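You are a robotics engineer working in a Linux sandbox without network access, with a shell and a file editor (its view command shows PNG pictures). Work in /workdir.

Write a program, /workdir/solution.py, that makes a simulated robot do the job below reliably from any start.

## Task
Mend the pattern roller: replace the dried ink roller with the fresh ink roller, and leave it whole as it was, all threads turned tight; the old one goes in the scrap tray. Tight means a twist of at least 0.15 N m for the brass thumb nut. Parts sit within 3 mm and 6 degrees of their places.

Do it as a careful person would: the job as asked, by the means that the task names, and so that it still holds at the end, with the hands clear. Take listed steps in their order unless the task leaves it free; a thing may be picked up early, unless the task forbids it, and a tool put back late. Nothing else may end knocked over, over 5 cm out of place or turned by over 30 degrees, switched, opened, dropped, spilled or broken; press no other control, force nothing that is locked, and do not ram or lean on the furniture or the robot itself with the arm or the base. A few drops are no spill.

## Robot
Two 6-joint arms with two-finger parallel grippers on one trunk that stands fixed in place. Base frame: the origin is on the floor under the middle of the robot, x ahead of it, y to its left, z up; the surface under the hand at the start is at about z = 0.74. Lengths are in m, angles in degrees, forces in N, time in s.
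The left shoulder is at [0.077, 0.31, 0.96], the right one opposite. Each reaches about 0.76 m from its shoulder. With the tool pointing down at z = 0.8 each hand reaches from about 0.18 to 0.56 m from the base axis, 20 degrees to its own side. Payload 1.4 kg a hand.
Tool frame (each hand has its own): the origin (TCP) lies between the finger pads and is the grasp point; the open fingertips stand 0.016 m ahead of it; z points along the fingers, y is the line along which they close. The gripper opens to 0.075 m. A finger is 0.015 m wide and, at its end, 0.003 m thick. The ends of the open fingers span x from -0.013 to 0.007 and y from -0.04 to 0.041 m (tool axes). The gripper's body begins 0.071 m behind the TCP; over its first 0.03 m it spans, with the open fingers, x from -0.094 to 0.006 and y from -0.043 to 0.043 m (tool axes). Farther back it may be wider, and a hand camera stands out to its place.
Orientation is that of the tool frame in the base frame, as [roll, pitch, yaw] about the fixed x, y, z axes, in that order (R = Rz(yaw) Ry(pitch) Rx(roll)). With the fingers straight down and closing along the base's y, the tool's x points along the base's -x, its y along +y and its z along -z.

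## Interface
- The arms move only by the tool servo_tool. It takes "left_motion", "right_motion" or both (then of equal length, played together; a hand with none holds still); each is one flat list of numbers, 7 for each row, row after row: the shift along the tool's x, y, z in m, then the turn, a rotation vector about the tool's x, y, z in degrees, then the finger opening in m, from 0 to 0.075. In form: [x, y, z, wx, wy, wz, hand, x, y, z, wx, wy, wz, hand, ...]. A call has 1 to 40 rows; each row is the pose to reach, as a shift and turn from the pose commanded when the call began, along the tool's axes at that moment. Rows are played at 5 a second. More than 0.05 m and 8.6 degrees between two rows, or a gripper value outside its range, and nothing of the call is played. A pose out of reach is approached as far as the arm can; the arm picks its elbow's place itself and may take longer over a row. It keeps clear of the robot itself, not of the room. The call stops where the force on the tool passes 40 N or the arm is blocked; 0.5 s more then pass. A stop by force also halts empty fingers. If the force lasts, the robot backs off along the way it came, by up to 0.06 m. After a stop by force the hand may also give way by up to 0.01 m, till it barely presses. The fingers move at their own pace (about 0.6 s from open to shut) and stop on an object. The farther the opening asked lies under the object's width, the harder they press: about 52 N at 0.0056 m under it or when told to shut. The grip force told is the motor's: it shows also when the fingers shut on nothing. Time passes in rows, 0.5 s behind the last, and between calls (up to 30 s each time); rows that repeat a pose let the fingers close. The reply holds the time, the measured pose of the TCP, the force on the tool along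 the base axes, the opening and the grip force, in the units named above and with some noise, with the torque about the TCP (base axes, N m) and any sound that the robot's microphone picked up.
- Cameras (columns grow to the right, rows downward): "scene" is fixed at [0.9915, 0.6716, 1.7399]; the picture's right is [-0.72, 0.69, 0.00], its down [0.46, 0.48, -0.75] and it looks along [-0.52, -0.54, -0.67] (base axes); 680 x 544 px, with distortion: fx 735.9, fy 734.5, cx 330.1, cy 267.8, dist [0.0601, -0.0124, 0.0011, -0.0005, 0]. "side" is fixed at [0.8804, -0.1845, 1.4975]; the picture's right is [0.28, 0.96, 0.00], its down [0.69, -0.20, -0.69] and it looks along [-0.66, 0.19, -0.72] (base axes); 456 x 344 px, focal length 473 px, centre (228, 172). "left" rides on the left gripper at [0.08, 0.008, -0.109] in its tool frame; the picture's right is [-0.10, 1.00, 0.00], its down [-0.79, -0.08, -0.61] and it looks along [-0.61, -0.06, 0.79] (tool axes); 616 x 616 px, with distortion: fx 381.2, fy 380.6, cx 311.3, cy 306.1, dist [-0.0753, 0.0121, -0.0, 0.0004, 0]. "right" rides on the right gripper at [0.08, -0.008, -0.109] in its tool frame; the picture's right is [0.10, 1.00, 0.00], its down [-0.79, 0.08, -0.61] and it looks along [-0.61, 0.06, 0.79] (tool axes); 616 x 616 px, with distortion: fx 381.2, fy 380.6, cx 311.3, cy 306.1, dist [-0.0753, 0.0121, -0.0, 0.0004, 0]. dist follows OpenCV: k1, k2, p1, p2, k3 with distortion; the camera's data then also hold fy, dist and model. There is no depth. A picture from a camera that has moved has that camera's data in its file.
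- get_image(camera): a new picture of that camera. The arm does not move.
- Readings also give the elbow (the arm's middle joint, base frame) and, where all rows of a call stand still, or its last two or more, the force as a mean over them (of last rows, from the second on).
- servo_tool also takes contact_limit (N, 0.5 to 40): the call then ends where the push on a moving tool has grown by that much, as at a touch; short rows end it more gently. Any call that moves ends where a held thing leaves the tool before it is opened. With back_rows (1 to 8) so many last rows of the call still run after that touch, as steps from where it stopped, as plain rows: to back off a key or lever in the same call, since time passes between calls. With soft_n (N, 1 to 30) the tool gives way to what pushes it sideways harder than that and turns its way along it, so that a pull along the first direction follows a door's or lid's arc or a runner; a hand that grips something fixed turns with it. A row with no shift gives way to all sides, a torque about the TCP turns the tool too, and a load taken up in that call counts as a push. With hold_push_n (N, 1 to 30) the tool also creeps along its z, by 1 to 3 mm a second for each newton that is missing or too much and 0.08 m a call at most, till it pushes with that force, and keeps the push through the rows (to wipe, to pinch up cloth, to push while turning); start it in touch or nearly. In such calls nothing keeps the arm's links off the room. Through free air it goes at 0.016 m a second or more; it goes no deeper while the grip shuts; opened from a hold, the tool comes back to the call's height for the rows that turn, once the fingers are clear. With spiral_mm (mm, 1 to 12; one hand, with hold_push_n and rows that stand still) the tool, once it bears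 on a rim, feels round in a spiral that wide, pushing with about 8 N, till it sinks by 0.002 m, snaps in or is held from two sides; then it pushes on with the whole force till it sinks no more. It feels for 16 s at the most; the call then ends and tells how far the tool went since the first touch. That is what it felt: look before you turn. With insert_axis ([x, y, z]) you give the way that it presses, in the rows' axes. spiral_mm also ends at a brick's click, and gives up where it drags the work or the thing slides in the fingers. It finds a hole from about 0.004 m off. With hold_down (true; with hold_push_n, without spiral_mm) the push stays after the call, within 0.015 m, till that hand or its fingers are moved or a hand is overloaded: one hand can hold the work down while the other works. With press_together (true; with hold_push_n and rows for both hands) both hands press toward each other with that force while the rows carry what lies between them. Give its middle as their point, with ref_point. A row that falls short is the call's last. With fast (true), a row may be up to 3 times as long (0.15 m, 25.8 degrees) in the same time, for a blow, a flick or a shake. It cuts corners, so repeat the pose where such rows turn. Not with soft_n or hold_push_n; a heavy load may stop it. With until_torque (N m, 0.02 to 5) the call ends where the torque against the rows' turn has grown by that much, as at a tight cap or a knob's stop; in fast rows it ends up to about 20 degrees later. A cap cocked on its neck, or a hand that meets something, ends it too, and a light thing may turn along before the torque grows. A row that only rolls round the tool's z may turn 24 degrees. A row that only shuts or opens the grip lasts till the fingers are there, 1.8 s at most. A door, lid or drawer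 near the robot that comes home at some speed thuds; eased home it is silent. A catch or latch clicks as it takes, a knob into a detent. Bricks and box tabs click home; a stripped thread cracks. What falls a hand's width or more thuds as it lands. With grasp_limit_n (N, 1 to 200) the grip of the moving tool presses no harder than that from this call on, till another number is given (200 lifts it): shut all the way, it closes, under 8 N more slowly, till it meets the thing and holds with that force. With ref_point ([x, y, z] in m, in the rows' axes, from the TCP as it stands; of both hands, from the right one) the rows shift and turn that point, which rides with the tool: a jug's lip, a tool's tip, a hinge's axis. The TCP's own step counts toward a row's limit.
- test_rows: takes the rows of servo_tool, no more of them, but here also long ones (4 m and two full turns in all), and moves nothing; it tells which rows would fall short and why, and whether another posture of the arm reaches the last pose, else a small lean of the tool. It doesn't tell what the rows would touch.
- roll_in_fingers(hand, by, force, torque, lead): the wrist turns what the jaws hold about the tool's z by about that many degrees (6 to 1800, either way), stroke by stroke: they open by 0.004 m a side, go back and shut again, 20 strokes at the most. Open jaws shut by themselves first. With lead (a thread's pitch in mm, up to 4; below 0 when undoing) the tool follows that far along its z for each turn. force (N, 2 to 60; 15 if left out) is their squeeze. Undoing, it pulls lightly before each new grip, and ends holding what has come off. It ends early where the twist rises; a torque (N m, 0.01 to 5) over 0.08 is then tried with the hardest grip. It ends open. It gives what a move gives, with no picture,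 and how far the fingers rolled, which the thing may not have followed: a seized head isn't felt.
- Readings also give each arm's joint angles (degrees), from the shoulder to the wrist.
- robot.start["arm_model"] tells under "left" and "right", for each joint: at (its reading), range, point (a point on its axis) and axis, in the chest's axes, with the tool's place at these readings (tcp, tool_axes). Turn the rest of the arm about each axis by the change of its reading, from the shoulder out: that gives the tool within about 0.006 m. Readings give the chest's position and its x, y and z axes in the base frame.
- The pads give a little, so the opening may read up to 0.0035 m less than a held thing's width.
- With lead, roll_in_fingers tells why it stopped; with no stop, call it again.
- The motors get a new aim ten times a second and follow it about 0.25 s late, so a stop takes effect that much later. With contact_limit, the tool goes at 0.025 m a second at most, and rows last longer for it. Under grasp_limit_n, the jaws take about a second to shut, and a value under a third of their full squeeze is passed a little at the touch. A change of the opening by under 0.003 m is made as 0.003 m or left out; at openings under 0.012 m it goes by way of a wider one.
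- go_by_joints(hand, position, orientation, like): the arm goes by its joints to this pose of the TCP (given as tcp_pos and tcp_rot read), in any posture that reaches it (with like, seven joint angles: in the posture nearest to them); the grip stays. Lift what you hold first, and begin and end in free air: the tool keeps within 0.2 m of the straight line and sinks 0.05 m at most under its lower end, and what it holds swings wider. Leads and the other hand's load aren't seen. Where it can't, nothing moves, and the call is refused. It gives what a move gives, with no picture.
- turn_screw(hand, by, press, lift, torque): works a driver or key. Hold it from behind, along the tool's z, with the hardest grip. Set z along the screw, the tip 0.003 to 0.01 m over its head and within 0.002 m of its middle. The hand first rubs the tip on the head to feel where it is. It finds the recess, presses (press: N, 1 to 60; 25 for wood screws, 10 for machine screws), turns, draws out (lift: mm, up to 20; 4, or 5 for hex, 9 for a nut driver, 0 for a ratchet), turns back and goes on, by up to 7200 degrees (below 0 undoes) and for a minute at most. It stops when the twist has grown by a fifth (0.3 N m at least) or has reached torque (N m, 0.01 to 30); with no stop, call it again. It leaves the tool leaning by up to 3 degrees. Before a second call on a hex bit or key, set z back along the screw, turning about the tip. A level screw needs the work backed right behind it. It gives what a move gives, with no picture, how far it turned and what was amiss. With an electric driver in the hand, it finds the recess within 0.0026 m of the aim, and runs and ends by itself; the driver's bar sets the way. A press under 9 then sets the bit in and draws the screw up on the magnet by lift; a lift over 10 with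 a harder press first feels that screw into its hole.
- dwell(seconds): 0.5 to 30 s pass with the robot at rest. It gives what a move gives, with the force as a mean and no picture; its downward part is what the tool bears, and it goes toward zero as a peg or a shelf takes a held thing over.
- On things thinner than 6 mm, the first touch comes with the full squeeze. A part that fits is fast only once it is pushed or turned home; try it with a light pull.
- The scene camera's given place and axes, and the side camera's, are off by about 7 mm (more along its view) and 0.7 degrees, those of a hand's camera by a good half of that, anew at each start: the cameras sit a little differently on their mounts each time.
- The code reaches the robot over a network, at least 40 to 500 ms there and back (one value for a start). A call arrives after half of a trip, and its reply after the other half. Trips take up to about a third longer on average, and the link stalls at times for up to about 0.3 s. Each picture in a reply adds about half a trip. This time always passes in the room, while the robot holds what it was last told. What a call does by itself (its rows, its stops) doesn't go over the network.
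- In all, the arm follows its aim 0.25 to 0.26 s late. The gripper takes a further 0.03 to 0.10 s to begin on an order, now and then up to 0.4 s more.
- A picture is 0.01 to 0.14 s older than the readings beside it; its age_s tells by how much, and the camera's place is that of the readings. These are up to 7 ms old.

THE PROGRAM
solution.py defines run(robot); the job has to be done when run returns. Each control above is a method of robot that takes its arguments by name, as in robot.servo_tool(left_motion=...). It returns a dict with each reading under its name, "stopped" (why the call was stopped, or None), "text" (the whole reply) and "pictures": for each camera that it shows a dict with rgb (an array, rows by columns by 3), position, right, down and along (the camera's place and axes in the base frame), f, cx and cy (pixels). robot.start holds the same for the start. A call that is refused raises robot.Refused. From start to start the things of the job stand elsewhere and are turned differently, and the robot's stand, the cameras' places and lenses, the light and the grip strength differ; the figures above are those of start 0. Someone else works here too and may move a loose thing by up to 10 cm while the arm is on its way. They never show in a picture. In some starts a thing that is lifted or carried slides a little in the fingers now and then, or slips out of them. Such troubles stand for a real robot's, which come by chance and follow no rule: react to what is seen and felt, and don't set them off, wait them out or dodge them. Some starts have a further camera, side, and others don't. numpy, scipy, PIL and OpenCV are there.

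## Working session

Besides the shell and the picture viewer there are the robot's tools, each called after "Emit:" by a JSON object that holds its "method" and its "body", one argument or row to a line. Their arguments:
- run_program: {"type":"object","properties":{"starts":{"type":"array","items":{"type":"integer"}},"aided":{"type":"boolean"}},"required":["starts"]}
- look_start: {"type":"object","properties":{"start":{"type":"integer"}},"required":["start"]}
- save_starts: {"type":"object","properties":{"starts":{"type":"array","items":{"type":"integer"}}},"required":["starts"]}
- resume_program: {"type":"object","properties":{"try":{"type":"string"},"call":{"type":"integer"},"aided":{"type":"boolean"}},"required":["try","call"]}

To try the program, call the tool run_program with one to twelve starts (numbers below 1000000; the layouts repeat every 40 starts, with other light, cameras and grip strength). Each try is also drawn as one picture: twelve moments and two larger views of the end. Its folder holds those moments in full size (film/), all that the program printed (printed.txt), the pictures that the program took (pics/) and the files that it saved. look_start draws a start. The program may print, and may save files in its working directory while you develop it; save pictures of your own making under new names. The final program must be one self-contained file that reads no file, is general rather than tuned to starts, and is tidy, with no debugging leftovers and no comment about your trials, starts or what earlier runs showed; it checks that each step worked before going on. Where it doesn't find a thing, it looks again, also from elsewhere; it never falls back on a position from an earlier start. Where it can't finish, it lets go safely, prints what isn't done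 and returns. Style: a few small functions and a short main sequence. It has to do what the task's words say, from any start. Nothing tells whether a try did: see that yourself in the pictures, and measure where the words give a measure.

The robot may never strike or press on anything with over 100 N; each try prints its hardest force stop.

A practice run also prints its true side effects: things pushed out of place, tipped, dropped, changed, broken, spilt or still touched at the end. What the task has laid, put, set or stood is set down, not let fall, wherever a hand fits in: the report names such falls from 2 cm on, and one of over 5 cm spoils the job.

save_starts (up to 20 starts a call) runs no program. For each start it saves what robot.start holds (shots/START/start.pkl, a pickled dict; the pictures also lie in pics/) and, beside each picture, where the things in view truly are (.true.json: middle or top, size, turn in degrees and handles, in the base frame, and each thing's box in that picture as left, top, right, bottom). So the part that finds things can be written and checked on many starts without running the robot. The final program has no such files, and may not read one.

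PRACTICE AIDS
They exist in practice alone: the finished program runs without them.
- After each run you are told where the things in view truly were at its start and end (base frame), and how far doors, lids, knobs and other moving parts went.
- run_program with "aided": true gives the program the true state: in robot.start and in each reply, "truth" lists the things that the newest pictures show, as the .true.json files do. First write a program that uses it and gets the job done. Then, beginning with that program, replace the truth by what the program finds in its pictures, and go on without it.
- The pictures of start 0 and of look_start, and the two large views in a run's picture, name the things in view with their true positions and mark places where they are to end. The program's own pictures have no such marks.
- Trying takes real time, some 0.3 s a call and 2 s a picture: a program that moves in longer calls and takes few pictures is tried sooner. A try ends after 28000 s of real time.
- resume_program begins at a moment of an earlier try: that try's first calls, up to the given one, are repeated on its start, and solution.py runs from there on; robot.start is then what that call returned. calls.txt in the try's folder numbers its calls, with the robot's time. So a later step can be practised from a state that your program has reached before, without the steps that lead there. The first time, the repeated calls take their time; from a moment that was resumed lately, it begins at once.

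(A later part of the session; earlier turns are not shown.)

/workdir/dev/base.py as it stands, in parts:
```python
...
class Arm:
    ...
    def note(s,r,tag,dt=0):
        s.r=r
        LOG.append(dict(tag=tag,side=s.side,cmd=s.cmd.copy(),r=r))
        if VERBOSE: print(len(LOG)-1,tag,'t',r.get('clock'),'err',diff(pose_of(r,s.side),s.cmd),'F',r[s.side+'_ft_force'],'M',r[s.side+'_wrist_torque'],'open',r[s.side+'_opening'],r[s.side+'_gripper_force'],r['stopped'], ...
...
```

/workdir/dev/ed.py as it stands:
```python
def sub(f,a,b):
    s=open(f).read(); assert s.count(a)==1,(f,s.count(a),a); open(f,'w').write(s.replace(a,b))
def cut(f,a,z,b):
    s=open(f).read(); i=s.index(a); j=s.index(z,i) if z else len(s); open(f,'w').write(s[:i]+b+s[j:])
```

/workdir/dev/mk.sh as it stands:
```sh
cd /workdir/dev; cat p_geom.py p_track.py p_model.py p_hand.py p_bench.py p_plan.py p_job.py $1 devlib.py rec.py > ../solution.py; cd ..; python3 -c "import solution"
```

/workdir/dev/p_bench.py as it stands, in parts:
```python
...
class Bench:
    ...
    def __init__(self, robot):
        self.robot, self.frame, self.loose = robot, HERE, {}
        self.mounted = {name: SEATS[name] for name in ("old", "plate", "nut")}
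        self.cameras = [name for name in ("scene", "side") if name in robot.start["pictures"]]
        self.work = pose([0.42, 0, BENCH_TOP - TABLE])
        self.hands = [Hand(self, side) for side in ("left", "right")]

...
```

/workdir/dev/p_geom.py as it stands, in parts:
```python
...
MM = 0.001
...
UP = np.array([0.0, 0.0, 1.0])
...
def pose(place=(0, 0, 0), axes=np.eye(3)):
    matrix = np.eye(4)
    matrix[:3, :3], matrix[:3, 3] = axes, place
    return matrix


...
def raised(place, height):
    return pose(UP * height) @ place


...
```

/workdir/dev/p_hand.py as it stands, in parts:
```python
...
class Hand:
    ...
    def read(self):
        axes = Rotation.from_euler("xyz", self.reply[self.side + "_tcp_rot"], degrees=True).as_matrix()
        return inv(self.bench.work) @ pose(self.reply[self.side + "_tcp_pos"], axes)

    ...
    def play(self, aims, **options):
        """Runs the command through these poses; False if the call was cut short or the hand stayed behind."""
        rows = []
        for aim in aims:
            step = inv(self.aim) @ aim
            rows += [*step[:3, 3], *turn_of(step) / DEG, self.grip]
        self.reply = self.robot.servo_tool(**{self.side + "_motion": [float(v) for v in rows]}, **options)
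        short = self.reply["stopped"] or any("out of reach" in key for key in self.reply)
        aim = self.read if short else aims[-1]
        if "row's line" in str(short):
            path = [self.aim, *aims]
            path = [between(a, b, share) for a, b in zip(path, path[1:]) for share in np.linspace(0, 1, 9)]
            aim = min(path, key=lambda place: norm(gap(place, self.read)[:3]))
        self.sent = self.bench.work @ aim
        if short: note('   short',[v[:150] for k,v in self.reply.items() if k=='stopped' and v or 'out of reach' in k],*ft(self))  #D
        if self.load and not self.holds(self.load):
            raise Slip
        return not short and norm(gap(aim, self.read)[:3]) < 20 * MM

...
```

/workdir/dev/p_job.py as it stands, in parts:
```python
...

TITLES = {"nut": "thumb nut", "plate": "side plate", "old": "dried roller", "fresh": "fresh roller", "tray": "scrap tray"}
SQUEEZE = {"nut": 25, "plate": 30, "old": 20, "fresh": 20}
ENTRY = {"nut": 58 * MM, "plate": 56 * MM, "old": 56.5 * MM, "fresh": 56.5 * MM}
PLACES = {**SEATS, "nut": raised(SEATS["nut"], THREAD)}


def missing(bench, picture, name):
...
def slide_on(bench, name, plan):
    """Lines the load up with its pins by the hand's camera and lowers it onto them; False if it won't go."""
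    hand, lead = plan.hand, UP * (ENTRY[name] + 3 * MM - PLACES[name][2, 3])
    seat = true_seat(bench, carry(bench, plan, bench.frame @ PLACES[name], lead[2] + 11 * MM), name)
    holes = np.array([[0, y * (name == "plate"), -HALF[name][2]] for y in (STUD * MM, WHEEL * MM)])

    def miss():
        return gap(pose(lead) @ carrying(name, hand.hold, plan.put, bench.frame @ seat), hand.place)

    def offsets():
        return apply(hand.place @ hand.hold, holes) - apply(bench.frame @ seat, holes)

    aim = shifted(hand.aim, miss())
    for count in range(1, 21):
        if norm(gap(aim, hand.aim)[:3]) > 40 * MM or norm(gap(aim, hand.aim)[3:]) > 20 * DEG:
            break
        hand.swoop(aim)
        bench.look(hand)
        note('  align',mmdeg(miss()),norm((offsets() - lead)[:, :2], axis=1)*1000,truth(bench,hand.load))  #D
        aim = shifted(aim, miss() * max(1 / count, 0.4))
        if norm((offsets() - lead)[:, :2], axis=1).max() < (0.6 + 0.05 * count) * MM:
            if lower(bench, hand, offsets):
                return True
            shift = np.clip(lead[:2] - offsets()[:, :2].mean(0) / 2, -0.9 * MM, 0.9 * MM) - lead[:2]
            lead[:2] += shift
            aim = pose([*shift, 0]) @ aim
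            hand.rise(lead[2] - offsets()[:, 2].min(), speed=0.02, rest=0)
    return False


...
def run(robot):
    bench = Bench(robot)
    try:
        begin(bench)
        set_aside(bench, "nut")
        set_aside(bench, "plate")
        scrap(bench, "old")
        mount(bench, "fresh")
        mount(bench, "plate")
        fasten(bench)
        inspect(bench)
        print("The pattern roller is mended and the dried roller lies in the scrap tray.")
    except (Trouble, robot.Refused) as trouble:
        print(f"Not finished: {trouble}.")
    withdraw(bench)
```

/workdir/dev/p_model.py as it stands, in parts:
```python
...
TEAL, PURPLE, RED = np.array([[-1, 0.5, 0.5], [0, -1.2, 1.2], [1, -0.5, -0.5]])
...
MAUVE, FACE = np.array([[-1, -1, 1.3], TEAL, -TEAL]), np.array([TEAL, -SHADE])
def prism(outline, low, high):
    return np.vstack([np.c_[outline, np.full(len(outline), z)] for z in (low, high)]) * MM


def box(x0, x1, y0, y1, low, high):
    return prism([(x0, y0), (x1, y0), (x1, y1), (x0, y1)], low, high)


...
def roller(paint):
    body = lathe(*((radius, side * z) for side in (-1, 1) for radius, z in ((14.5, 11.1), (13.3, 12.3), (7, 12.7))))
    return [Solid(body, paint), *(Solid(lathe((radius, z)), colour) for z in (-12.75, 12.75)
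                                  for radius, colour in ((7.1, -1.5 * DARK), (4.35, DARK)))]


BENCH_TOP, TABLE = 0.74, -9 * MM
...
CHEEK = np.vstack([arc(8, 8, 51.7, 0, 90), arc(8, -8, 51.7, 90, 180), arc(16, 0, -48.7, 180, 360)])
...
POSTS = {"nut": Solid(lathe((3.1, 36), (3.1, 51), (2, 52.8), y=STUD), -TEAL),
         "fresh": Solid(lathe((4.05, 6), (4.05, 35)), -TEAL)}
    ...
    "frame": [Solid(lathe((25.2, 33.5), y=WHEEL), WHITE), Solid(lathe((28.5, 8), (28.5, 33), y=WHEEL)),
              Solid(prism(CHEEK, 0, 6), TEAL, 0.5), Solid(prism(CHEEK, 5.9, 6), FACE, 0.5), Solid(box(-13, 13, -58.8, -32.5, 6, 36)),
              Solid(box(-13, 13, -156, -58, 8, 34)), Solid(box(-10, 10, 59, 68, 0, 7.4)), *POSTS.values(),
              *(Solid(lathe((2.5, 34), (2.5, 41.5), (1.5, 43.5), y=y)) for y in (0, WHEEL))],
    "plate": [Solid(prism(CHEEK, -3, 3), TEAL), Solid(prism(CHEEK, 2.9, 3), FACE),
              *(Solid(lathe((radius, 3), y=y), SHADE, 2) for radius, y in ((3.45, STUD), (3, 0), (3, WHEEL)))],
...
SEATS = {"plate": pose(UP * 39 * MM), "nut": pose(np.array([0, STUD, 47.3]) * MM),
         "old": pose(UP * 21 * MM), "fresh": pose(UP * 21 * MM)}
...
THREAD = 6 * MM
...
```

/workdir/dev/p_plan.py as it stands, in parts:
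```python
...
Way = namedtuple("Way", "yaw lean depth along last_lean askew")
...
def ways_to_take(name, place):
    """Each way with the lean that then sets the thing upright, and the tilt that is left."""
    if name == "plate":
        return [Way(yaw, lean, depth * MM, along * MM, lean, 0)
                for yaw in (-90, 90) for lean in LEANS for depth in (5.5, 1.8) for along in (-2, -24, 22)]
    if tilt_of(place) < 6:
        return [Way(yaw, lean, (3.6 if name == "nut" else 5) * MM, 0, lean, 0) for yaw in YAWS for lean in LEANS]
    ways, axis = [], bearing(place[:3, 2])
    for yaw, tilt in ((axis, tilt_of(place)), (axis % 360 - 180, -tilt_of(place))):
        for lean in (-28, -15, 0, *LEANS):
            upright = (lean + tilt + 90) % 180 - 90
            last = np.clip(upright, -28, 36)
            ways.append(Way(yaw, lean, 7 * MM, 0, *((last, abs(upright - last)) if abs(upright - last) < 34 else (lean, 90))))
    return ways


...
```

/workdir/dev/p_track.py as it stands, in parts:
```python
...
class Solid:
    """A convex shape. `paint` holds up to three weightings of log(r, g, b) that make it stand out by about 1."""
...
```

```bash
cd /workdir/dev; python3 - <<'E'
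from ed import *
sub('p_job.py','''    hand, lead = plan.hand, UP * (ENTRY[name] + 3 * MM - PLACES[name][2, 3])
''','''    hand, lead = plan.hand, np.r_[SLANT * plan.put[:2, 0], ENTRY[name] + 3 * MM - PLACES[name][2, 3]]
''')
sub('p_job.py','''PLACES = {**SEATS, "nut": raised(SEATS["nut"], THREAD)}
''','''PLACES = {**SEATS, "nut": raised(SEATS["nut"], THREAD)}
SLANT = 0.3 * MM  # The hand's camera looks in from the side and sees the load nearer by this much.
''')
sub('p_hand.py','''        self.reply = self.robot.servo_tool(**{self.side + "_motion": [float(v) for v in rows]}, **options)
''','''        try:
            self.reply = self.robot.servo_tool(**{self.side + "_motion": [float(v) for v in rows]}, **options)
        except self.robot.Refused:
            note('SOUND REFUSED')  #D
            return False
''')
sub('p_job.py','''    except (Trouble, robot.Refused) as trouble:
        print(f"Not finished: {trouble}.")''','''    except Trouble as trouble:
        print(f"The job is not done: {trouble}.")''')
sub('p_bench.py','''        self.work = pose([0.42, 0, BENCH_TOP - TABLE])
''','''        self.work = pose([0.42, 0, BENCH_TOP - TABLE])  # The middle of the hands' reach, till the board is found.
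''')
sub('p_model.py','''              Solid(prism(CHEEK, 0, 6), TEAL, 0.5), Solid(prism(CHEEK, 5.9, 6), FACE, 0.5), Solid(box(-13, 13, -58.8, -32.5, 6, 36)),
              Solid(box(-13, 13, -156, -58, 8, 34)), Solid(box(-10, 10, 59, 68, 0, 7.4)), *POSTS.values(),
''','''              Solid(prism(CHEEK, 0, 6), TEAL, 0.5), Solid(prism(CHEEK, 5.9, 6), FACE, 0.5),
              Solid(box(-13, 13, -58.8, -32.5, 6, 36)), Solid(box(-13, 13, -156, -58, 8, 34)),
              Solid(box(-10, 10, 59, 68, 0, 7.4)), *POSTS.values(),
''')
E
cat mk.sh; cat > final.py <<'E'
import re,ast,collections
parts=[open('/workdir/dev/p_%s.py'%p).read() for p in 'head geom track model hand bench plan job'.split()]
s='\n'.join(l for l in ''.join(parts).split('\n') if not l.rstrip().endswith('#D')).rstrip()+'\n'
open('/workdir/dev/final_solution.py','w').write(s)
t=ast.parse(s); names=collections.Counter(re.findall(r'[A-Za-z_]\w*',s))
defs=set()
for n in ast.walk(t):
    if isinstance(n,(ast.FunctionDef,ast.ClassDef)): defs.add(n.name)
    if isinstance(n,ast.Name) and isinstance(n.ctx,ast.Store): defs.add(n.id)
    if isinstance(n,ast.arg): defs.add(n.arg)
    if isinstance(n,ast.alias): defs.add(n.asname or n.name)
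import builtins
print('once:',[d for d in defs if names[d]==1])
print('undefined:',{n.id for n in ast.walk(t) if isinstance(n,ast.Name) and n.id not in defs and not hasattr(builtins,n.id)})
print('long:',[(i+1,len(l)) for i,l in enumerate(s.split('\n')) if len(l)>120]); print(s.count('\n'),'lines')
for f in ast.walk(t):
    if isinstance(f,ast.FunctionDef):
        st={n.id for n in ast.walk(f) if isinstance(n,ast.Name) and isinstance(n.ctx,ast.Store)}|{a.arg for a in f.args.args}; ld={n.id for n in ast.walk(f) if isinstance(n,ast.Name) and isinstance(n.ctx,ast.Load)}
        if st-ld-{'_','self'}: print('unused in',f.name,st-ld-{'_','self'})
E
cat > p_head.py <<'E'
"""Mends the pattern roller.

Thumb nut and side plate come off, the dried ink roller goes into the scrap tray, the fresh one onto
its axle, and plate and nut go back on. The motors' readings are too coarse for these fits, so the
hands' cameras steer: the outlines of the things are laid on the pictures' edges, which tells where
the hand, the work and the load truly are.
"""
E
python3 final.py
```

```text
cd /workdir/dev; cat p_geom.py p_track.py p_model.py p_hand.py p_bench.py p_plan.py p_job.py $1 devlib.py rec.py > ../solution.py; cd ..; python3 -c "import solution"
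once: ['run']
undefined: {'trouble'}
long: [(830, 126), (1033, 122)]
1423 lines
unused in rim {'eye', 'place'}
```

```bash
cd /workdir/dev; sed -n '830p;1033p' final_solution.py; python3 - <<'E'
from ed import *
sub('p_plan.py','''            ways.append(Way(yaw, lean, 7 * MM, 0, *((last, abs(upright - last)) if abs(upright - last) < 34 else (lean, 90))))
''','''            last, askew = (last, abs(upright - last)) if abs(upright - last) < 34 else (lean, 90)
            ways.append(Way(yaw, lean, 7 * MM, 0, last, askew))
''')
sub('p_job.py','''TITLES = {"nut": "thumb nut", "plate": "side plate", "old": "dried roller", "fresh": "fresh roller", "tray": "scrap tray"}
''','''TITLES = {"nut": "thumb nut", "plate": "side plate", "old": "dried roller", "fresh": "fresh roller",
          "tray": "scrap tray"}
''')
E
python3 final.py; sh mk.sh
```

```text
            ways.append(Way(yaw, lean, 7 * MM, 0, *((last, abs(upright - last)) if abs(upright - last) < 34 else (lean, 90))))
TITLES = {"nut": "thumb nut", "plate": "side plate", "old": "dried roller", "fresh": "fresh roller", "tray": "scrap tray"}
once: ['run']
undefined: {'trouble'}
long: []
1425 lines
unused in rim {'eye', 'place'}
```

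Emit:
{"method": "run_program", "body": {
  "starts": [60,62,65,66,68,72,73,74,77,78,79,98],
  "aided": true
}}

```text
start 60: the program ran to its end; ended at 768 s after 398 calls; force stops 0; side effects: none; picture: runs/023_start60/film.png
truly, at the start (base frame, m): stamp wheel middle [0.37, 0.145, 0.77], turned -90.0 degrees; fresh ink roller middle [0.3, 0.164, 0.762], turned -175.0 degrees; side plate middle [0.37, 0.099, 0.788], turned -90.0 degrees; brass thumb nut middle [0.37, 0.057, 0.796], turned -90.0 degrees; dried ink roller middle [0.37, 0.101, 0.77], turned -90.0 degrees; roller scrap top [0.295, -0.115, 0.753], turned -90.0 degrees; scrap tray middle [0.295, -0.115, 0.761], turned -90.0 degrees; pattern roller board middle [0.31, 0.05, 0.75], turned -90.0 degrees; roller frame middle [0.37, 0.053, 0.775], turned -90.0 degrees; word stamp middle [0.47, -0.18, 0.777], turned -90.0 degrees; word stamp middle [0.47, -0.28, 0.777], turned -90.0 degrees; card offcut middle [0.55, -0.115, 0.741], turned -168.0 degrees; craft mat middle [0.52, 0.07, 0.741], turned -90.0 degrees; ink pad middle [0.52, 0.33, 0.748], turned -90.0 degrees; marker middle [0.575, -0.23, 0.747], turned -96.0 degrees; chipboard tag middle [0.444, -0.42, 0.8], turned -90.0 degrees
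truly, at the end (base frame, m): stamp wheel middle [0.371, 0.145, 0.77], turned -90.0 degrees; fresh ink roller middle [0.371, 0.101, 0.77], turned -176.0 degrees; side plate middle [0.371, 0.099, 0.788], turned -90.0 degrees; brass thumb nut middle [0.37, 0.057, 0.796], turned 100.0 degrees; dried ink roller middle [0.295, -0.116, 0.766], turned -89.0 degrees; roller scrap top [0.295, -0.115, 0.753], turned -90.0 degrees; chipboard tag middle [0.444, -0.42, 0.8], turned -90.0 degrees; chipboard tag middle [0.466, -0.42, 0.8], turned -90.0 degrees; chipboard tag middle [0.488, -0.42, 0.8], turned -90.0 degrees; tag rack middle [0.48, -0.42, 0.759], turned -90.0 degrees; chipboard tag middle [0.515, -0.42, 0.8], turned -90.0 degrees; word stamp middle [0.47, -0.28, 0.777], turned -90.0 degrees; ink pad middle [0.52, 0.33, 0.748], turned -90.0 degrees; scrap tray middle [0.295, -0.115, 0.761], turned -90.0 degrees; ink pad middle [0.52, 0.47, 0.748], turned -90.0 degrees; word stamp middle [0.47, -0.18, 0.777], turned -90.0 degrees
truly, parts that move: tag punch lever turns from 0 (shut) to 26 (open) degrees: -0 at the start, -0 to -0 on the way, -0 at the end
The thumb nut bears a twist of 0.27 N m.
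The pattern roller is mended and the dried roller lies in the scrap tray.

start 62: the program ran to its end; ended at 742 s after 412 calls; force stops 0; side effects: none; picture: runs/023_start62/film.png
truly, at the start (base frame, m): stamp wheel middle [0.37, -0.005, 0.77], turned -90.0 degrees; fresh ink roller middle [0.409, 0.065, 0.762], turned -147.0 degrees; side plate middle [0.37, -0.051, 0.788], turned -90.0 degrees; brass thumb nut middle [0.37, -0.093, 0.796], turned -90.0 degrees; dried ink roller middle [0.37, -0.049, 0.77], turned -90.0 degrees; roller scrap top [0.295, -0.265, 0.753], turned -90.0 degrees; scrap tray middle [0.295, -0.265, 0.761], turned -90.0 degrees; roller frame middle [0.37, -0.097, 0.775], turned -90.0 degrees; pattern roller board middle [0.31, -0.1, 0.75], turned -90.0 degrees; word stamp middle [0.47, -0.33, 0.777], turned -90.0 degrees; glitter jar middle [0.32, 0.61, 0.768], turned -80.0 degrees; glue bottle middle [0.4, 0.6, 0.8], turned -110.0 degrees; note card middle [0.467, 0.47, 0.741], turned -90.0 degrees; card offcut middle [0.55, -0.265, 0.741], turned -168.0 degrees; ink pad middle [0.52, 0.32, 0.748], turned -90.0 degrees; word stamp middle [0.47, -0.43, 0.777], turned -90.0 degrees
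truly, at the end (base frame, m): stamp wheel middle [0.37, -0.004, 0.77], turned -90.0 degrees; fresh ink roller middle [0.37, -0.048, 0.77], turned -147.0 degrees; side plate middle [0.37, -0.05, 0.788], turned -91.0 degrees; brass thumb nut middle [0.37, -0.092, 0.796], turned 101.0 degrees; dried ink roller middle [0.294, -0.263, 0.766], turned -90.0 degrees; roller scrap top [0.295, -0.265, 0.753], turned -90.0 degrees; scrap tray middle [0.295, -0.265, 0.761], turned -90.0 degrees; word stamp middle [0.47, -0.43, 0.777], turned -90.0 degrees; word stamp middle [0.47, -0.33, 0.777], turned -90.0 degrees; chipboard tag middle [0.444, -0.57, 0.8], turned -90.0 degrees; note card middle [0.467, 0.47, 0.741], turned -90.0 degrees; chipboard tag middle [0.466, -0.57, 0.8], turned -90.0 degrees; chipboard tag middle [0.488, -0.57, 0.8], turned -90.0 degrees; ink pad middle [0.52, 0.32, 0.748], turned -90.0 degrees; tag rack middle [0.48, -0.57, 0.759], turned -90.0 degrees; chipboard tag middle [0.515, -0.57, 0.8], turned -90.0 degrees
truly, parts that move: tag punch lever turns from 0 (shut) to 26 (open) degrees: -0 at the start, -0 to -0 on the way, -0 at the end
The thumb nut bears a twist of 0.28 N m.
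The pattern roller is mended and the dried roller lies in the scrap tray.

start 65: the program ran to its end; ended at 941 s after 449 calls; force stops 0; side effects: none; picture: runs/023_start65/film.png
truly, at the start (base frame, m): stamp wheel middle [0.37, 0.145, 0.77], turned -90.0 degrees; fresh ink roller middle [0.344, 0.216, 0.762], turned 98.0 degrees; side plate middle [0.37, 0.099, 0.788], turned -90.0 degrees; brass thumb nut middle [0.37, 0.057, 0.796], turned -90.0 degrees; dried ink roller middle [0.37, 0.101, 0.77], turned -90.0 degrees; roller scrap top [0.295, -0.115, 0.753], turned -90.0 degrees; scrap tray middle [0.295, -0.115, 0.761], turned -90.0 degrees; pattern roller board middle [0.31, 0.05, 0.75], turned -90.0 degrees; roller frame middle [0.37, 0.053, 0.775], turned -90.0 degrees; ink pad middle [0.52, 0.33, 0.748], turned -90.0 degrees; word stamp middle [0.47, -0.18, 0.777], turned -90.0 degrees; craft mat middle [0.52, 0.07, 0.741], turned -90.0 degrees; card offcut middle [0.55, -0.115, 0.741], turned -168.0 degrees; word stamp middle [0.47, -0.28, 0.777], turned -90.0 degrees; ink pad middle [0.52, 0.47, 0.748], turned -90.0 degrees; marker middle [0.575, -0.23, 0.747], turned -96.0 degrees
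truly, at the end (base frame, m): stamp wheel middle [0.371, 0.144, 0.77], turned -89.0 degrees; fresh ink roller middle [0.371, 0.1, 0.77], turned 98.0 degrees; side plate middle [0.371, 0.098, 0.788], turned -91.0 degrees; brass thumb nut middle [0.37, 0.056, 0.796], turned 105.0 degrees; dried ink roller middle [0.297, -0.116, 0.766], turned -89.0 degrees; roller scrap top [0.295, -0.115, 0.753], turned -90.0 degrees; chipboard tag middle [0.444, -0.42, 0.8], turned -90.0 degrees; chipboard tag middle [0.466, -0.42, 0.8], turned -90.0 degrees; chipboard tag middle [0.488, -0.42, 0.8], turned -90.0 degrees; tag rack middle [0.48, -0.42, 0.759], turned -90.0 degrees; chipboard tag middle [0.515, -0.42, 0.8], turned -90.0 degrees; word stamp middle [0.47, -0.28, 0.777], turned -90.0 degrees; ink pad middle [0.52, 0.47, 0.748], turned -90.0 degrees; ink pad middle [0.52, 0.33, 0.748], turned -90.0 degrees; scrap tray middle [0.295, -0.115, 0.761], turned -90.0 degrees; word stamp middle [0.47, -0.18, 0.777], turned -90.0 degrees
truly, parts that move: tag punch lever turns from 0 (shut) to 26 (open) degrees: -0 at the start, -0 to -0 on the way, -0 at the end
The thumb nut bears a twist of 0.31 N m.
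The pattern roller is mended and the dried roller lies in the scrap tray.

start 66: the program ran to its end; ended at 814 s after 440 calls; force stops 0; side effects: none; picture: runs/023_start66/film.png
truly, at the start (base frame, m): stamp wheel middle [0.47, 0.095, 0.77], turned -90.0 degrees; fresh ink roller middle [0.506, 0.167, 0.762], turned 108.0 degrees; side plate middle [0.47, 0.049, 0.788], turned -90.0 degrees; brass thumb nut middle [0.47, 0.007, 0.796], turned -90.0 degrees; dried ink roller middle [0.47, 0.051, 0.77], turned -90.0 degrees; roller scrap top [0.395, -0.165, 0.753], turned -90.0 degrees; scrap tray middle [0.395, -0.165, 0.761], turned -90.0 degrees; pattern roller board middle [0.41, 0.0, 0.75], turned -90.0 degrees; roller frame middle [0.47, 0.003, 0.775], turned -90.0 degrees; ink pad middle [0.62, 0.28, 0.748], turned -90.0 degrees; word stamp middle [0.57, -0.23, 0.777], turned -90.0 degrees; craft mat middle [0.62, 0.02, 0.741], turned -90.0 degrees
truly, at the end (base frame, m): stamp wheel middle [0.47, 0.094, 0.77], turned -90.0 degrees; fresh ink roller middle [0.47, 0.051, 0.77], turned 105.0 degrees; side plate middle [0.47, 0.049, 0.788], turned -91.0 degrees; brass thumb nut middle [0.47, 0.006, 0.796], turned 100.0 degrees; dried ink roller middle [0.394, -0.167, 0.766], turned -90.0 degrees; roller scrap top [0.395, -0.165, 0.753], turned -90.0 degrees; scrap tray middle [0.395, -0.165, 0.761], turned -90.0 degrees; chipboard tag middle [0.544, -0.47, 0.8], turned -90.0 degrees; chipboard tag middle [0.566, -0.47, 0.8], turned -90.0 degrees; chipboard tag middle [0.588, -0.47, 0.8], turned -90.0 degrees; word stamp middle [0.57, -0.33, 0.777], turned -90.0 degrees; tag rack middle [0.58, -0.47, 0.759], turned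 -90.0 degrees; chipboard tag middle [0.615, -0.47, 0.8], turned -90.0 degrees; glitter jar middle [0.42, 0.71, 0.768], turned -80.0 degrees; word stamp middle [0.57, -0.23, 0.777], turned -90.0 degrees; ink pad middle [0.62, 0.42, 0.748], turned -90.0 degrees
truly, parts that move: tag punch lever turns from 0 (shut) to 26 (open) degrees: -0 at the start, -0 to -0 on the way, -0 at the end; eyelet press handle turns from 0 (shut) to 60 (open) degrees: -0 at the start, -0 to -0 on the way, -0 at the end
The thumb nut slipped out of the fingers.
The thumb nut bears a twist of 0.29 N m.
The pattern roller is mended and the dried roller lies in the scrap tray.

start 68: the program ran to its end; ended at 828 s after 410 calls; force stops 0; side effects: none; picture: runs/023_start68/film.png
truly, at the start (base frame, m): stamp wheel middle [0.42, 0.095, 0.77], turned -90.0 degrees; fresh ink roller middle [0.375, 0.192, 0.762], turned -56.0 degrees; side plate middle [0.42, 0.049, 0.788], turned -90.0 degrees; brass thumb nut middle [0.42, 0.007, 0.796], turned -90.0 degrees; dried ink roller middle [0.42, 0.051, 0.77], turned -90.0 degrees; roller scrap top [0.345, -0.165, 0.753], turned -90.0 degrees; roller frame middle [0.42, 0.003, 0.775], turned -90.0 degrees; pattern roller board middle [0.36, 0.0, 0.75], turned -90.0 degrees; scrap tray middle [0.345, -0.165, 0.761], turned -90.0 degrees; craft mat middle [0.57, 0.02, 0.741], turned -90.0 degrees; ink pad middle [0.57, 0.28, 0.748], turned -90.0 degrees; word stamp middle [0.52, -0.23, 0.777], turned -90.0 degrees; word stamp middle [0.52, -0.33, 0.777], turned -90.0 degrees; card offcut middle [0.6, -0.165, 0.741], turned -168.0 degrees; ink pad middle [0.57, 0.42, 0.748], turned -90.0 degrees
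truly, at the end (base frame, m): stamp wheel middle [0.421, 0.094, 0.77], turned -91.0 degrees; fresh ink roller middle [0.42, 0.051, 0.77], turned -57.0 degrees; side plate middle [0.421, 0.048, 0.788], turned -90.0 degrees; brass thumb nut middle [0.42, 0.006, 0.796], turned 102.0 degrees; dried ink roller middle [0.345, -0.167, 0.766], turned -91.0 degrees; roller scrap top [0.345, -0.165, 0.753], turned -90.0 degrees; chipboard tag middle [0.494, -0.47, 0.8], turned -90.0 degrees; scrap tray middle [0.345, -0.165, 0.761], turned -90.0 degrees; chipboard tag middle [0.516, -0.47, 0.8], turned -90.0 degrees; word stamp middle [0.52, -0.33, 0.777], turned -90.0 degrees; chipboard tag middle [0.538, -0.47, 0.8], turned -90.0 degrees; tag rack middle [0.53, -0.47, 0.759], turned -90.0 degrees; chipboard tag middle [0.565, -0.47, 0.8], turned -90.0 degrees; word stamp middle [0.52, -0.23, 0.777], turned -90.0 degrees; ink pad middle [0.57, 0.42, 0.748], turned -90.0 degrees; glitter jar middle [0.37, 0.71, 0.768], turned -80.0 degrees
The thumb nut bears a twist of 0.31 N m.
The pattern roller is mended and the dried roller lies in the scrap tray.

start 72: the program ran to its end; ended at 747 s after 398 calls; force stops 0; side effects: none; picture: runs/023_start72/film.png
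truly, at the start (base frame, m): stamp wheel middle [0.47, 0.045, 0.77], turned -90.0 degrees; fresh ink roller middle [0.364, 0.09, 0.762], turned 89.0 degrees; side plate middle [0.47, -0.001, 0.788], turned -90.0 degrees; brass thumb nut middle [0.47, -0.043, 0.796], turned -90.0 degrees; dried ink roller middle [0.47, 0.001, 0.77], turned -90.0 degrees; roller scrap top [0.395, -0.215, 0.753], turned -90.0 degrees; scrap tray middle [0.395, -0.215, 0.761], turned -90.0 degrees; pattern roller board middle [0.41, -0.05, 0.75], turned -90.0 degrees; roller frame middle [0.47, -0.047, 0.775], turned -90.0 degrees; word stamp middle [0.57, -0.28, 0.777], turned -90.0 degrees; ink pad middle [0.62, 0.23, 0.748], turned -90.0 degrees; craft mat middle [0.62, -0.03, 0.741], turned -90.0 degrees; word stamp middle [0.57, -0.38, 0.777], turned -90.0 degrees; card offcut middle [0.65, -0.215, 0.741], turned -168.0 degrees
truly, at the end (base frame, m): stamp wheel middle [0.47, 0.045, 0.77], turned -91.0 degrees; fresh ink roller middle [0.471, 0.002, 0.77], turned 88.0 degrees; side plate middle [0.47, -0.001, 0.788], turned -90.0 degrees; brass thumb nut middle [0.47, -0.043, 0.796], turned 101.0 degrees; dried ink roller middle [0.394, -0.214, 0.766], turned -90.0 degrees; roller scrap top [0.395, -0.215, 0.753], turned -90.0 degrees; scrap tray middle [0.395, -0.215, 0.761], turned -90.0 degrees; glitter jar middle [0.42, 0.66, 0.768], turned -80.0 degrees; word stamp middle [0.57, -0.38, 0.777], turned -90.0 degrees; glue bottle middle [0.5, 0.65, 0.8], turned -110.0 degrees; word stamp middle [0.57, -0.28, 0.777], turned -90.0 degrees; note card middle [0.567, 0.52, 0.741], turned -90.0 degrees; ink pad middle [0.62, 0.37, 0.748], turned -90.0 degrees; pattern roller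 board middle [0.41, -0.05, 0.75], turned -90.0 degrees; ink pad middle [0.62, 0.23, 0.748], turned -90.0 degrees
truly, parts that move: tag punch lever turns from 0 (shut) to 26 (open) degrees: -0 at the start, -0 to -0 on the way, -0 at the end
The thumb nut bears a twist of 0.29 N m.
The pattern roller is mended and the dried roller lies in the scrap tray.

start 73: the program ran to its end; ended at 784 s after 434 calls; force stops 0; side effects: none; picture: runs/023_start73/film.png
truly, at the start (base frame, m): stamp wheel middle [0.47, 0.045, 0.77], turned -90.0 degrees; fresh ink roller middle [0.392, 0.161, 0.762], turned -132.0 degrees; side plate middle [0.47, -0.001, 0.788], turned -90.0 degrees; brass thumb nut middle [0.47, -0.043, 0.796], turned -90.0 degrees; dried ink roller middle [0.47, 0.001, 0.77], turned -90.0 degrees; roller scrap top [0.395, -0.215, 0.753], turned -90.0 degrees; scrap tray middle [0.395, -0.215, 0.761], turned -90.0 degrees; pattern roller board middle [0.41, -0.05, 0.75], turned -90.0 degrees; roller frame middle [0.47, -0.047, 0.775], turned -90.0 degrees; word stamp middle [0.57, -0.28, 0.777], turned -90.0 degrees; ink pad middle [0.62, 0.23, 0.748], turned -90.0 degrees; craft mat middle [0.62, -0.03, 0.741], turned -90.0 degrees; word stamp middle [0.57, -0.38, 0.777], turned -90.0 degrees; card offcut middle [0.65, -0.215, 0.741], turned -168.0 degrees; ink pad middle [0.62, 0.37, 0.748], turned -90.0 degrees
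truly, at the end (base frame, m): stamp wheel middle [0.471, 0.045, 0.77], turned -91.0 degrees; fresh ink roller middle [0.471, 0.001, 0.77], turned -133.0 degrees; side plate middle [0.471, -0.002, 0.788], turned -91.0 degrees; brass thumb nut middle [0.47, -0.043, 0.796], turned 107.0 degrees; dried ink roller middle [0.397, -0.217, 0.766], turned -91.0 degrees; roller scrap top [0.395, -0.215, 0.753], turned -90.0 degrees; scrap tray middle [0.395, -0.215, 0.761], turned -90.0 degrees; word stamp middle [0.57, -0.38, 0.777], turned -90.0 degrees; word stamp middle [0.57, -0.28, 0.777], turned -90.0 degrees; ink pad middle [0.62, 0.37, 0.748], turned -90.0 degrees; pattern roller board middle [0.41, -0.05, 0.75], turned -90.0 degrees; ink pad middle [0.62, 0.23, 0.748], turned -90.0 degrees
truly, parts that move: tag punch lever turns from 0 (shut) to 26 (open) degrees: -0 at the start, -0 to -0 on the way, -0 at the end
The thumb nut bears a twist of 0.28 N m.
The pattern roller is mended and the dried roller lies in the scrap tray.

start 74: the program ran to its end; ended at 755 s after 405 calls; force stops 0; side effects: none; picture: runs/023_start74/film.png
truly, at the start (base frame, m): stamp wheel middle [0.47, 0.145, 0.77], turned -90.0 degrees; fresh ink roller middle [0.324, 0.185, 0.762], turned 61.0 degrees; side plate middle [0.47, 0.099, 0.788], turned -90.0 degrees; brass thumb nut middle [0.47, 0.057, 0.796], turned -90.0 degrees; dried ink roller middle [0.47, 0.101, 0.77], turned -90.0 degrees; roller scrap top [0.395, -0.115, 0.753], turned -90.0 degrees; scrap tray middle [0.395, -0.115, 0.761], turned -90.0 degrees; pattern roller board middle [0.41, 0.05, 0.75], turned -90.0 degrees; roller frame middle [0.47, 0.053, 0.775], turned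 -90.0 degrees; word stamp middle [0.57, -0.18, 0.777], turned -90.0 degrees; word stamp middle [0.57, -0.28, 0.777], turned -90.0 degrees; ink pad middle [0.62, 0.33, 0.748], turned -90.0 degrees; craft mat middle [0.62, 0.07, 0.741], turned -90.0 degrees; card offcut middle [0.65, -0.115, 0.741], turned -168.0 degrees; chipboard tag middle [0.545, -0.42, 0.8], turned -90.0 degrees; chipboard tag middle [0.567, -0.42, 0.8], turned -90.0 degrees
truly, at the end (base frame, m): stamp wheel middle [0.471, 0.145, 0.77], turned -90.0 degrees; fresh ink roller middle [0.471, 0.101, 0.77], turned 60.0 degrees; side plate middle [0.47, 0.098, 0.788], turned -91.0 degrees; brass thumb nut middle [0.47, 0.057, 0.796], turned 97.0 degrees; dried ink roller middle [0.394, -0.117, 0.766], turned -89.0 degrees; roller scrap top [0.395, -0.115, 0.753], turned -90.0 degrees; chipboard tag middle [0.545, -0.42, 0.8], turned -90.0 degrees; scrap tray middle [0.395, -0.115, 0.761], turned -90.0 degrees; chipboard tag middle [0.567, -0.42, 0.8], turned -90.0 degrees; chipboard tag middle [0.589, -0.42, 0.8], turned -90.0 degrees; word stamp middle [0.57, -0.28, 0.777], turned -90.0 degrees; tag rack middle [0.58, -0.42, 0.759], turned -90.0 degrees; chipboard tag middle [0.615, -0.42, 0.8], turned -90.0 degrees; ink pad middle [0.62, 0.47, 0.748], turned -90.0 degrees; word stamp middle [0.57, -0.18, 0.777], turned -90.0 degrees; ink pad middle [0.62, 0.33, 0.748], turned -90.0 degrees
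The thumb nut bears a twist of 0.28 N m.
The pattern roller is mended and the dried roller lies in the scrap tray.

start 77: the program ran to its end; ended at 777 s after 426 calls; force stops 0; side effects: none; picture: runs/023_start77/film.png
truly, at the start (base frame, m): stamp wheel middle [0.47, 0.045, 0.77], turned -90.0 degrees; fresh ink roller middle [0.349, 0.141, 0.762], turned -175.0 degrees; side plate middle [0.47, -0.001, 0.788], turned -90.0 degrees; brass thumb nut middle [0.47, -0.043, 0.796], turned -90.0 degrees; dried ink roller middle [0.47, 0.001, 0.77], turned -90.0 degrees; roller scrap top [0.395, -0.215, 0.753], turned -90.0 degrees; scrap tray middle [0.395, -0.215, 0.761], turned -90.0 degrees; pattern roller board middle [0.41, -0.05, 0.75], turned -90.0 degrees; roller frame middle [0.47, -0.047, 0.775], turned -90.0 degrees; word stamp middle [0.57, -0.28, 0.777], turned -90.0 degrees; word stamp middle [0.57, -0.38, 0.777], turned -90.0 degrees; craft mat middle [0.62, -0.03, 0.741], turned -90.0 degrees
truly, at the end (base frame, m): stamp wheel middle [0.471, 0.045, 0.77], turned -91.0 degrees; fresh ink roller middle [0.47, 0.002, 0.77], turned -176.0 degrees; side plate middle [0.47, -0.001, 0.788], turned -91.0 degrees; brass thumb nut middle [0.469, -0.042, 0.796], turned 94.0 degrees; dried ink roller middle [0.395, -0.215, 0.766], turned -90.0 degrees; roller scrap top [0.395, -0.215, 0.753], turned -90.0 degrees; scrap tray middle [0.395, -0.215, 0.761], turned -90.0 degrees; word stamp middle [0.57, -0.38, 0.777], turned -90.0 degrees; glitter jar middle [0.42, 0.66, 0.768], turned -80.0 degrees; word stamp middle [0.57, -0.28, 0.777], turned -90.0 degrees; glue bottle middle [0.5, 0.65, 0.8], turned -110.0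 degrees; note card middle [0.567, 0.52, 0.741], turned -90.0 degrees; ink pad middle [0.62, 0.37, 0.748], turned -90.0 degrees; ink pad middle [0.62, 0.23, 0.748], turned -90.0 degrees; pattern roller board middle [0.41, -0.05, 0.75], turned -90.0 degrees
truly, parts that move: tag punch lever turns from 0 (shut) to 26 (open) degrees: -0 at the start, -0 to -0 on the way, -0 at the end
The thumb nut bears a twist of 0.31 N m.
The pattern roller is mended and the dried roller lies in the scrap tray.

start 78: the program ran to its end; ended at 814 s after 427 calls; force stops 0; side effects: none; picture: runs/023_start78/film.png
truly, at the start (base frame, m): stamp wheel middle [0.42, -0.005, 0.77], turned -90.0 degrees; fresh ink roller middle [0.393, 0.072, 0.762], turned 165.0 degrees; side plate middle [0.42, -0.051, 0.788], turned -90.0 degrees; brass thumb nut middle [0.42, -0.093, 0.796], turned -90.0 degrees; dried ink roller middle [0.42, -0.049, 0.77], turned -90.0 degrees; roller scrap top [0.345, -0.265, 0.753], turned -90.0 degrees; pattern roller board middle [0.36, -0.1, 0.75], turned -90.0 degrees; scrap tray middle [0.345, -0.265, 0.761], turned -90.0 degrees; roller frame middle [0.42, -0.097, 0.775], turned -90.0 degrees; word stamp middle [0.52, -0.33, 0.777], turned -90.0 degrees; craft mat middle [0.57, -0.08, 0.741], turned -90.0 degrees; ink pad middle [0.57, 0.18, 0.748], turned -90.0 degrees; card offcut middle [0.6, -0.265, 0.741], turned -168.0 degrees; word stamp middle [0.52, -0.43, 0.777], turned -90.0 degrees; ink pad middle [0.57, 0.32, 0.748], turned -90.0 degrees
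truly, at the end (base frame, m): stamp wheel middle [0.421, -0.005, 0.77], turned -91.0 degrees; fresh ink roller middle [0.42, -0.049, 0.77], turned 164.0 degrees; side plate middle [0.42, -0.052, 0.788], turned -91.0 degrees; brass thumb nut middle [0.42, -0.093, 0.796], turned 103.0 degrees; dried ink roller middle [0.348, -0.265, 0.766], turned -88.0 degrees; roller scrap top [0.345, -0.265, 0.753], turned -90.0 degrees; scrap tray middle [0.345, -0.265, 0.761], turned -90.0 degrees; chipboard tag middle [0.494, -0.57, 0.8], turned -90.0 degrees; word stamp middle [0.52, -0.43, 0.777], turned -90.0 degrees; word stamp middle [0.52, -0.33, 0.777], turned -90.0 degrees; chipboard tag middle [0.516, -0.57, 0.8], turned -90.0 degrees; chipboard tag middle [0.538, -0.57, 0.8], turned -90.0 degrees; tag rack middle [0.53, -0.57, 0.759], turned -90.0 degrees; pattern roller board middle [0.36, -0.1, 0.75], turned -90.0 degrees; chipboard tag middle [0.565, -0.57, 0.8], turned -90.0 degrees; roller frame middle [0.42, -0.097, 0.775], turned -91.0 degrees
truly, parts that move: tag punch lever turns from 0 (shut) to 26 (open) degrees: -0 at the start, -0 to -0 on the way, -0 at the end
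The thumb nut bears a twist of 0.30 N m.
The pattern roller is mended and the dried roller lies in the scrap tray.

start 79: the program ran to its end; ended at 836 s after 428 calls; force stops 0; side effects: none; picture: runs/023_start79/film.png
truly, at the start (base frame, m): stamp wheel middle [0.47, 0.045, 0.77], turned -90.0 degrees; fresh ink roller middle [0.361, 0.165, 0.762], turned 74.0 degrees; side plate middle [0.47, -0.001, 0.788], turned -90.0 degrees; brass thumb nut middle [0.47, -0.043, 0.796], turned -90.0 degrees; dried ink roller middle [0.47, 0.001, 0.77], turned -90.0 degrees; roller scrap top [0.395, -0.215, 0.753], turned -90.0 degrees; scrap tray middle [0.395, -0.215, 0.761], turned -90.0 degrees; pattern roller board middle [0.41, -0.05, 0.75], turned -90.0 degrees; roller frame middle [0.47, -0.047, 0.775], turned -90.0 degrees; word stamp middle [0.57, -0.28, 0.777], turned -90.0 degrees; craft mat middle [0.62, -0.03, 0.741], turned -90.0 degrees; ink pad middle [0.62, 0.23, 0.748], turned -90.0 degrees; card offcut middle [0.65, -0.215, 0.741], turned -168.0 degrees; word stamp middle [0.57, -0.38, 0.777], turned -90.0 degrees
truly, at the end (base frame, m): stamp wheel middle [0.47, 0.045, 0.77], turned -91.0 degrees; fresh ink roller middle [0.47, 0.001, 0.77], turned 74.0 degrees; side plate middle [0.469, -0.001, 0.788], turned -91.0 degrees; brass thumb nut middle [0.47, -0.043, 0.796], turned 96.0 degrees; dried ink roller middle [0.393, -0.216, 0.766], turned -84.0 degrees; roller scrap top [0.395, -0.215, 0.753], turned -90.0 degrees; scrap tray middle [0.395, -0.215, 0.761], turned -90.0 degrees; word stamp middle [0.57, -0.38, 0.777], turned -90.0 degrees; glue bottle middle [0.5, 0.65, 0.8], turned -110.0 degrees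; word stamp middle [0.57, -0.28, 0.777], turned -90.0 degrees; ink pad middle [0.62, 0.37, 0.748], turned -90.0 degrees
truly, parts that move: tag punch lever turns from 0 (shut) to 26 (open) degrees: -0 at the start, -0 to -0 on the way, -0 at the end
The thumb nut bears a twist of 0.32 N m.
The pattern roller is mended and the dried roller lies in the scrap tray.

start 98: the program ran to its end; ended at 883 s after 423 calls; force stops 0; side effects: roller frame tipped; roller frame was pushed out of place; picture: runs/023_start98/film.png
truly, at the start (base frame, m): stamp wheel middle [0.37, 0.095, 0.77], turned -90.0 degrees; fresh ink roller middle [0.42, 0.034, 0.759], turned -109.0 degrees; side plate middle [0.37, 0.049, 0.788], turned -90.0 degrees; brass thumb nut middle [0.37, 0.007, 0.796], turned -90.0 degrees; dried ink roller middle [0.37, 0.051, 0.77], turned -90.0 degrees; roller scrap top [0.251, 0.133, 0.753], turned -61.0 degrees; roller frame middle [0.37, 0.003, 0.775], turned -90.0 degrees; pattern roller board middle [0.31, 0.0, 0.75], turned -90.0 degrees; scrap tray middle [0.251, 0.133, 0.761], turned -61.0 degrees; ink pad middle [0.52, 0.28, 0.748], turned -90.0 degrees; word stamp middle [0.47, -0.23, 0.777], turned -90.0 degrees; ink pad middle [0.52, 0.42, 0.748], turned -90.0 degrees; craft mat middle [0.52, 0.02, 0.741], turned -90.0 degrees; card offcut middle [0.55, -0.165, 0.741], turned -168.0 degrees; word stamp middle [0.47, -0.33, 0.777], turned -90.0 degrees; marker middle [0.575, -0.28, 0.747], turned -96.0 degrees
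truly, at the end (base frame, m): stamp wheel middle [0.443, 0.116, 0.772], turned -13.0 degrees; fresh ink roller middle [0.371, 0.051, 0.762], turned -49.0 degrees; side plate middle [0.28, 0.018, 0.76], turned -90.0 degrees; brass thumb nut middle [0.322, -0.058, 0.754], turned 116.0 degrees; dried ink roller middle [0.255, 0.135, 0.766], turned -91.0 degrees; roller scrap top [0.251, 0.133, 0.753], turned -61.0 degrees; chipboard tag middle [0.444, -0.47, 0.8], turned -90.0 degrees; chipboard tag middle [0.466, -0.47, 0.8], turned -90.0 degrees; chipboard tag middle [0.488, -0.47, 0.8], turned -90.0 degrees; word stamp middle [0.47, -0.33, 0.777], turned -90.0 degrees; tag rack middle [0.48, -0.47, 0.759], turned -90.0 degrees; chipboard tag middle [0.515, -0.47, 0.8], turned -90.0 degrees; word stamp middle [0.47, -0.23, 0.777], turned -90.0 degrees; ink pad middle [0.52, 0.42, 0.748], turned -90.0 degrees; scrap tray middle [0.251, 0.133, 0.761], turned -61.0 degrees; note card middle [0.467, 0.57, 0.741], turned -90.0 degrees
truly, parts that move: tag punch lever turns from 0 (shut) to 26 (open) degrees: -0 at the start, -0 to -0 on the way, -0 at the end; eyelet press handle turns from 0 (shut) to 60 (open) degrees: -0 at the start, -0 to -0 on the way, -0 at the end
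The job is not done: the fresh roller is nowhere to be seen.
```

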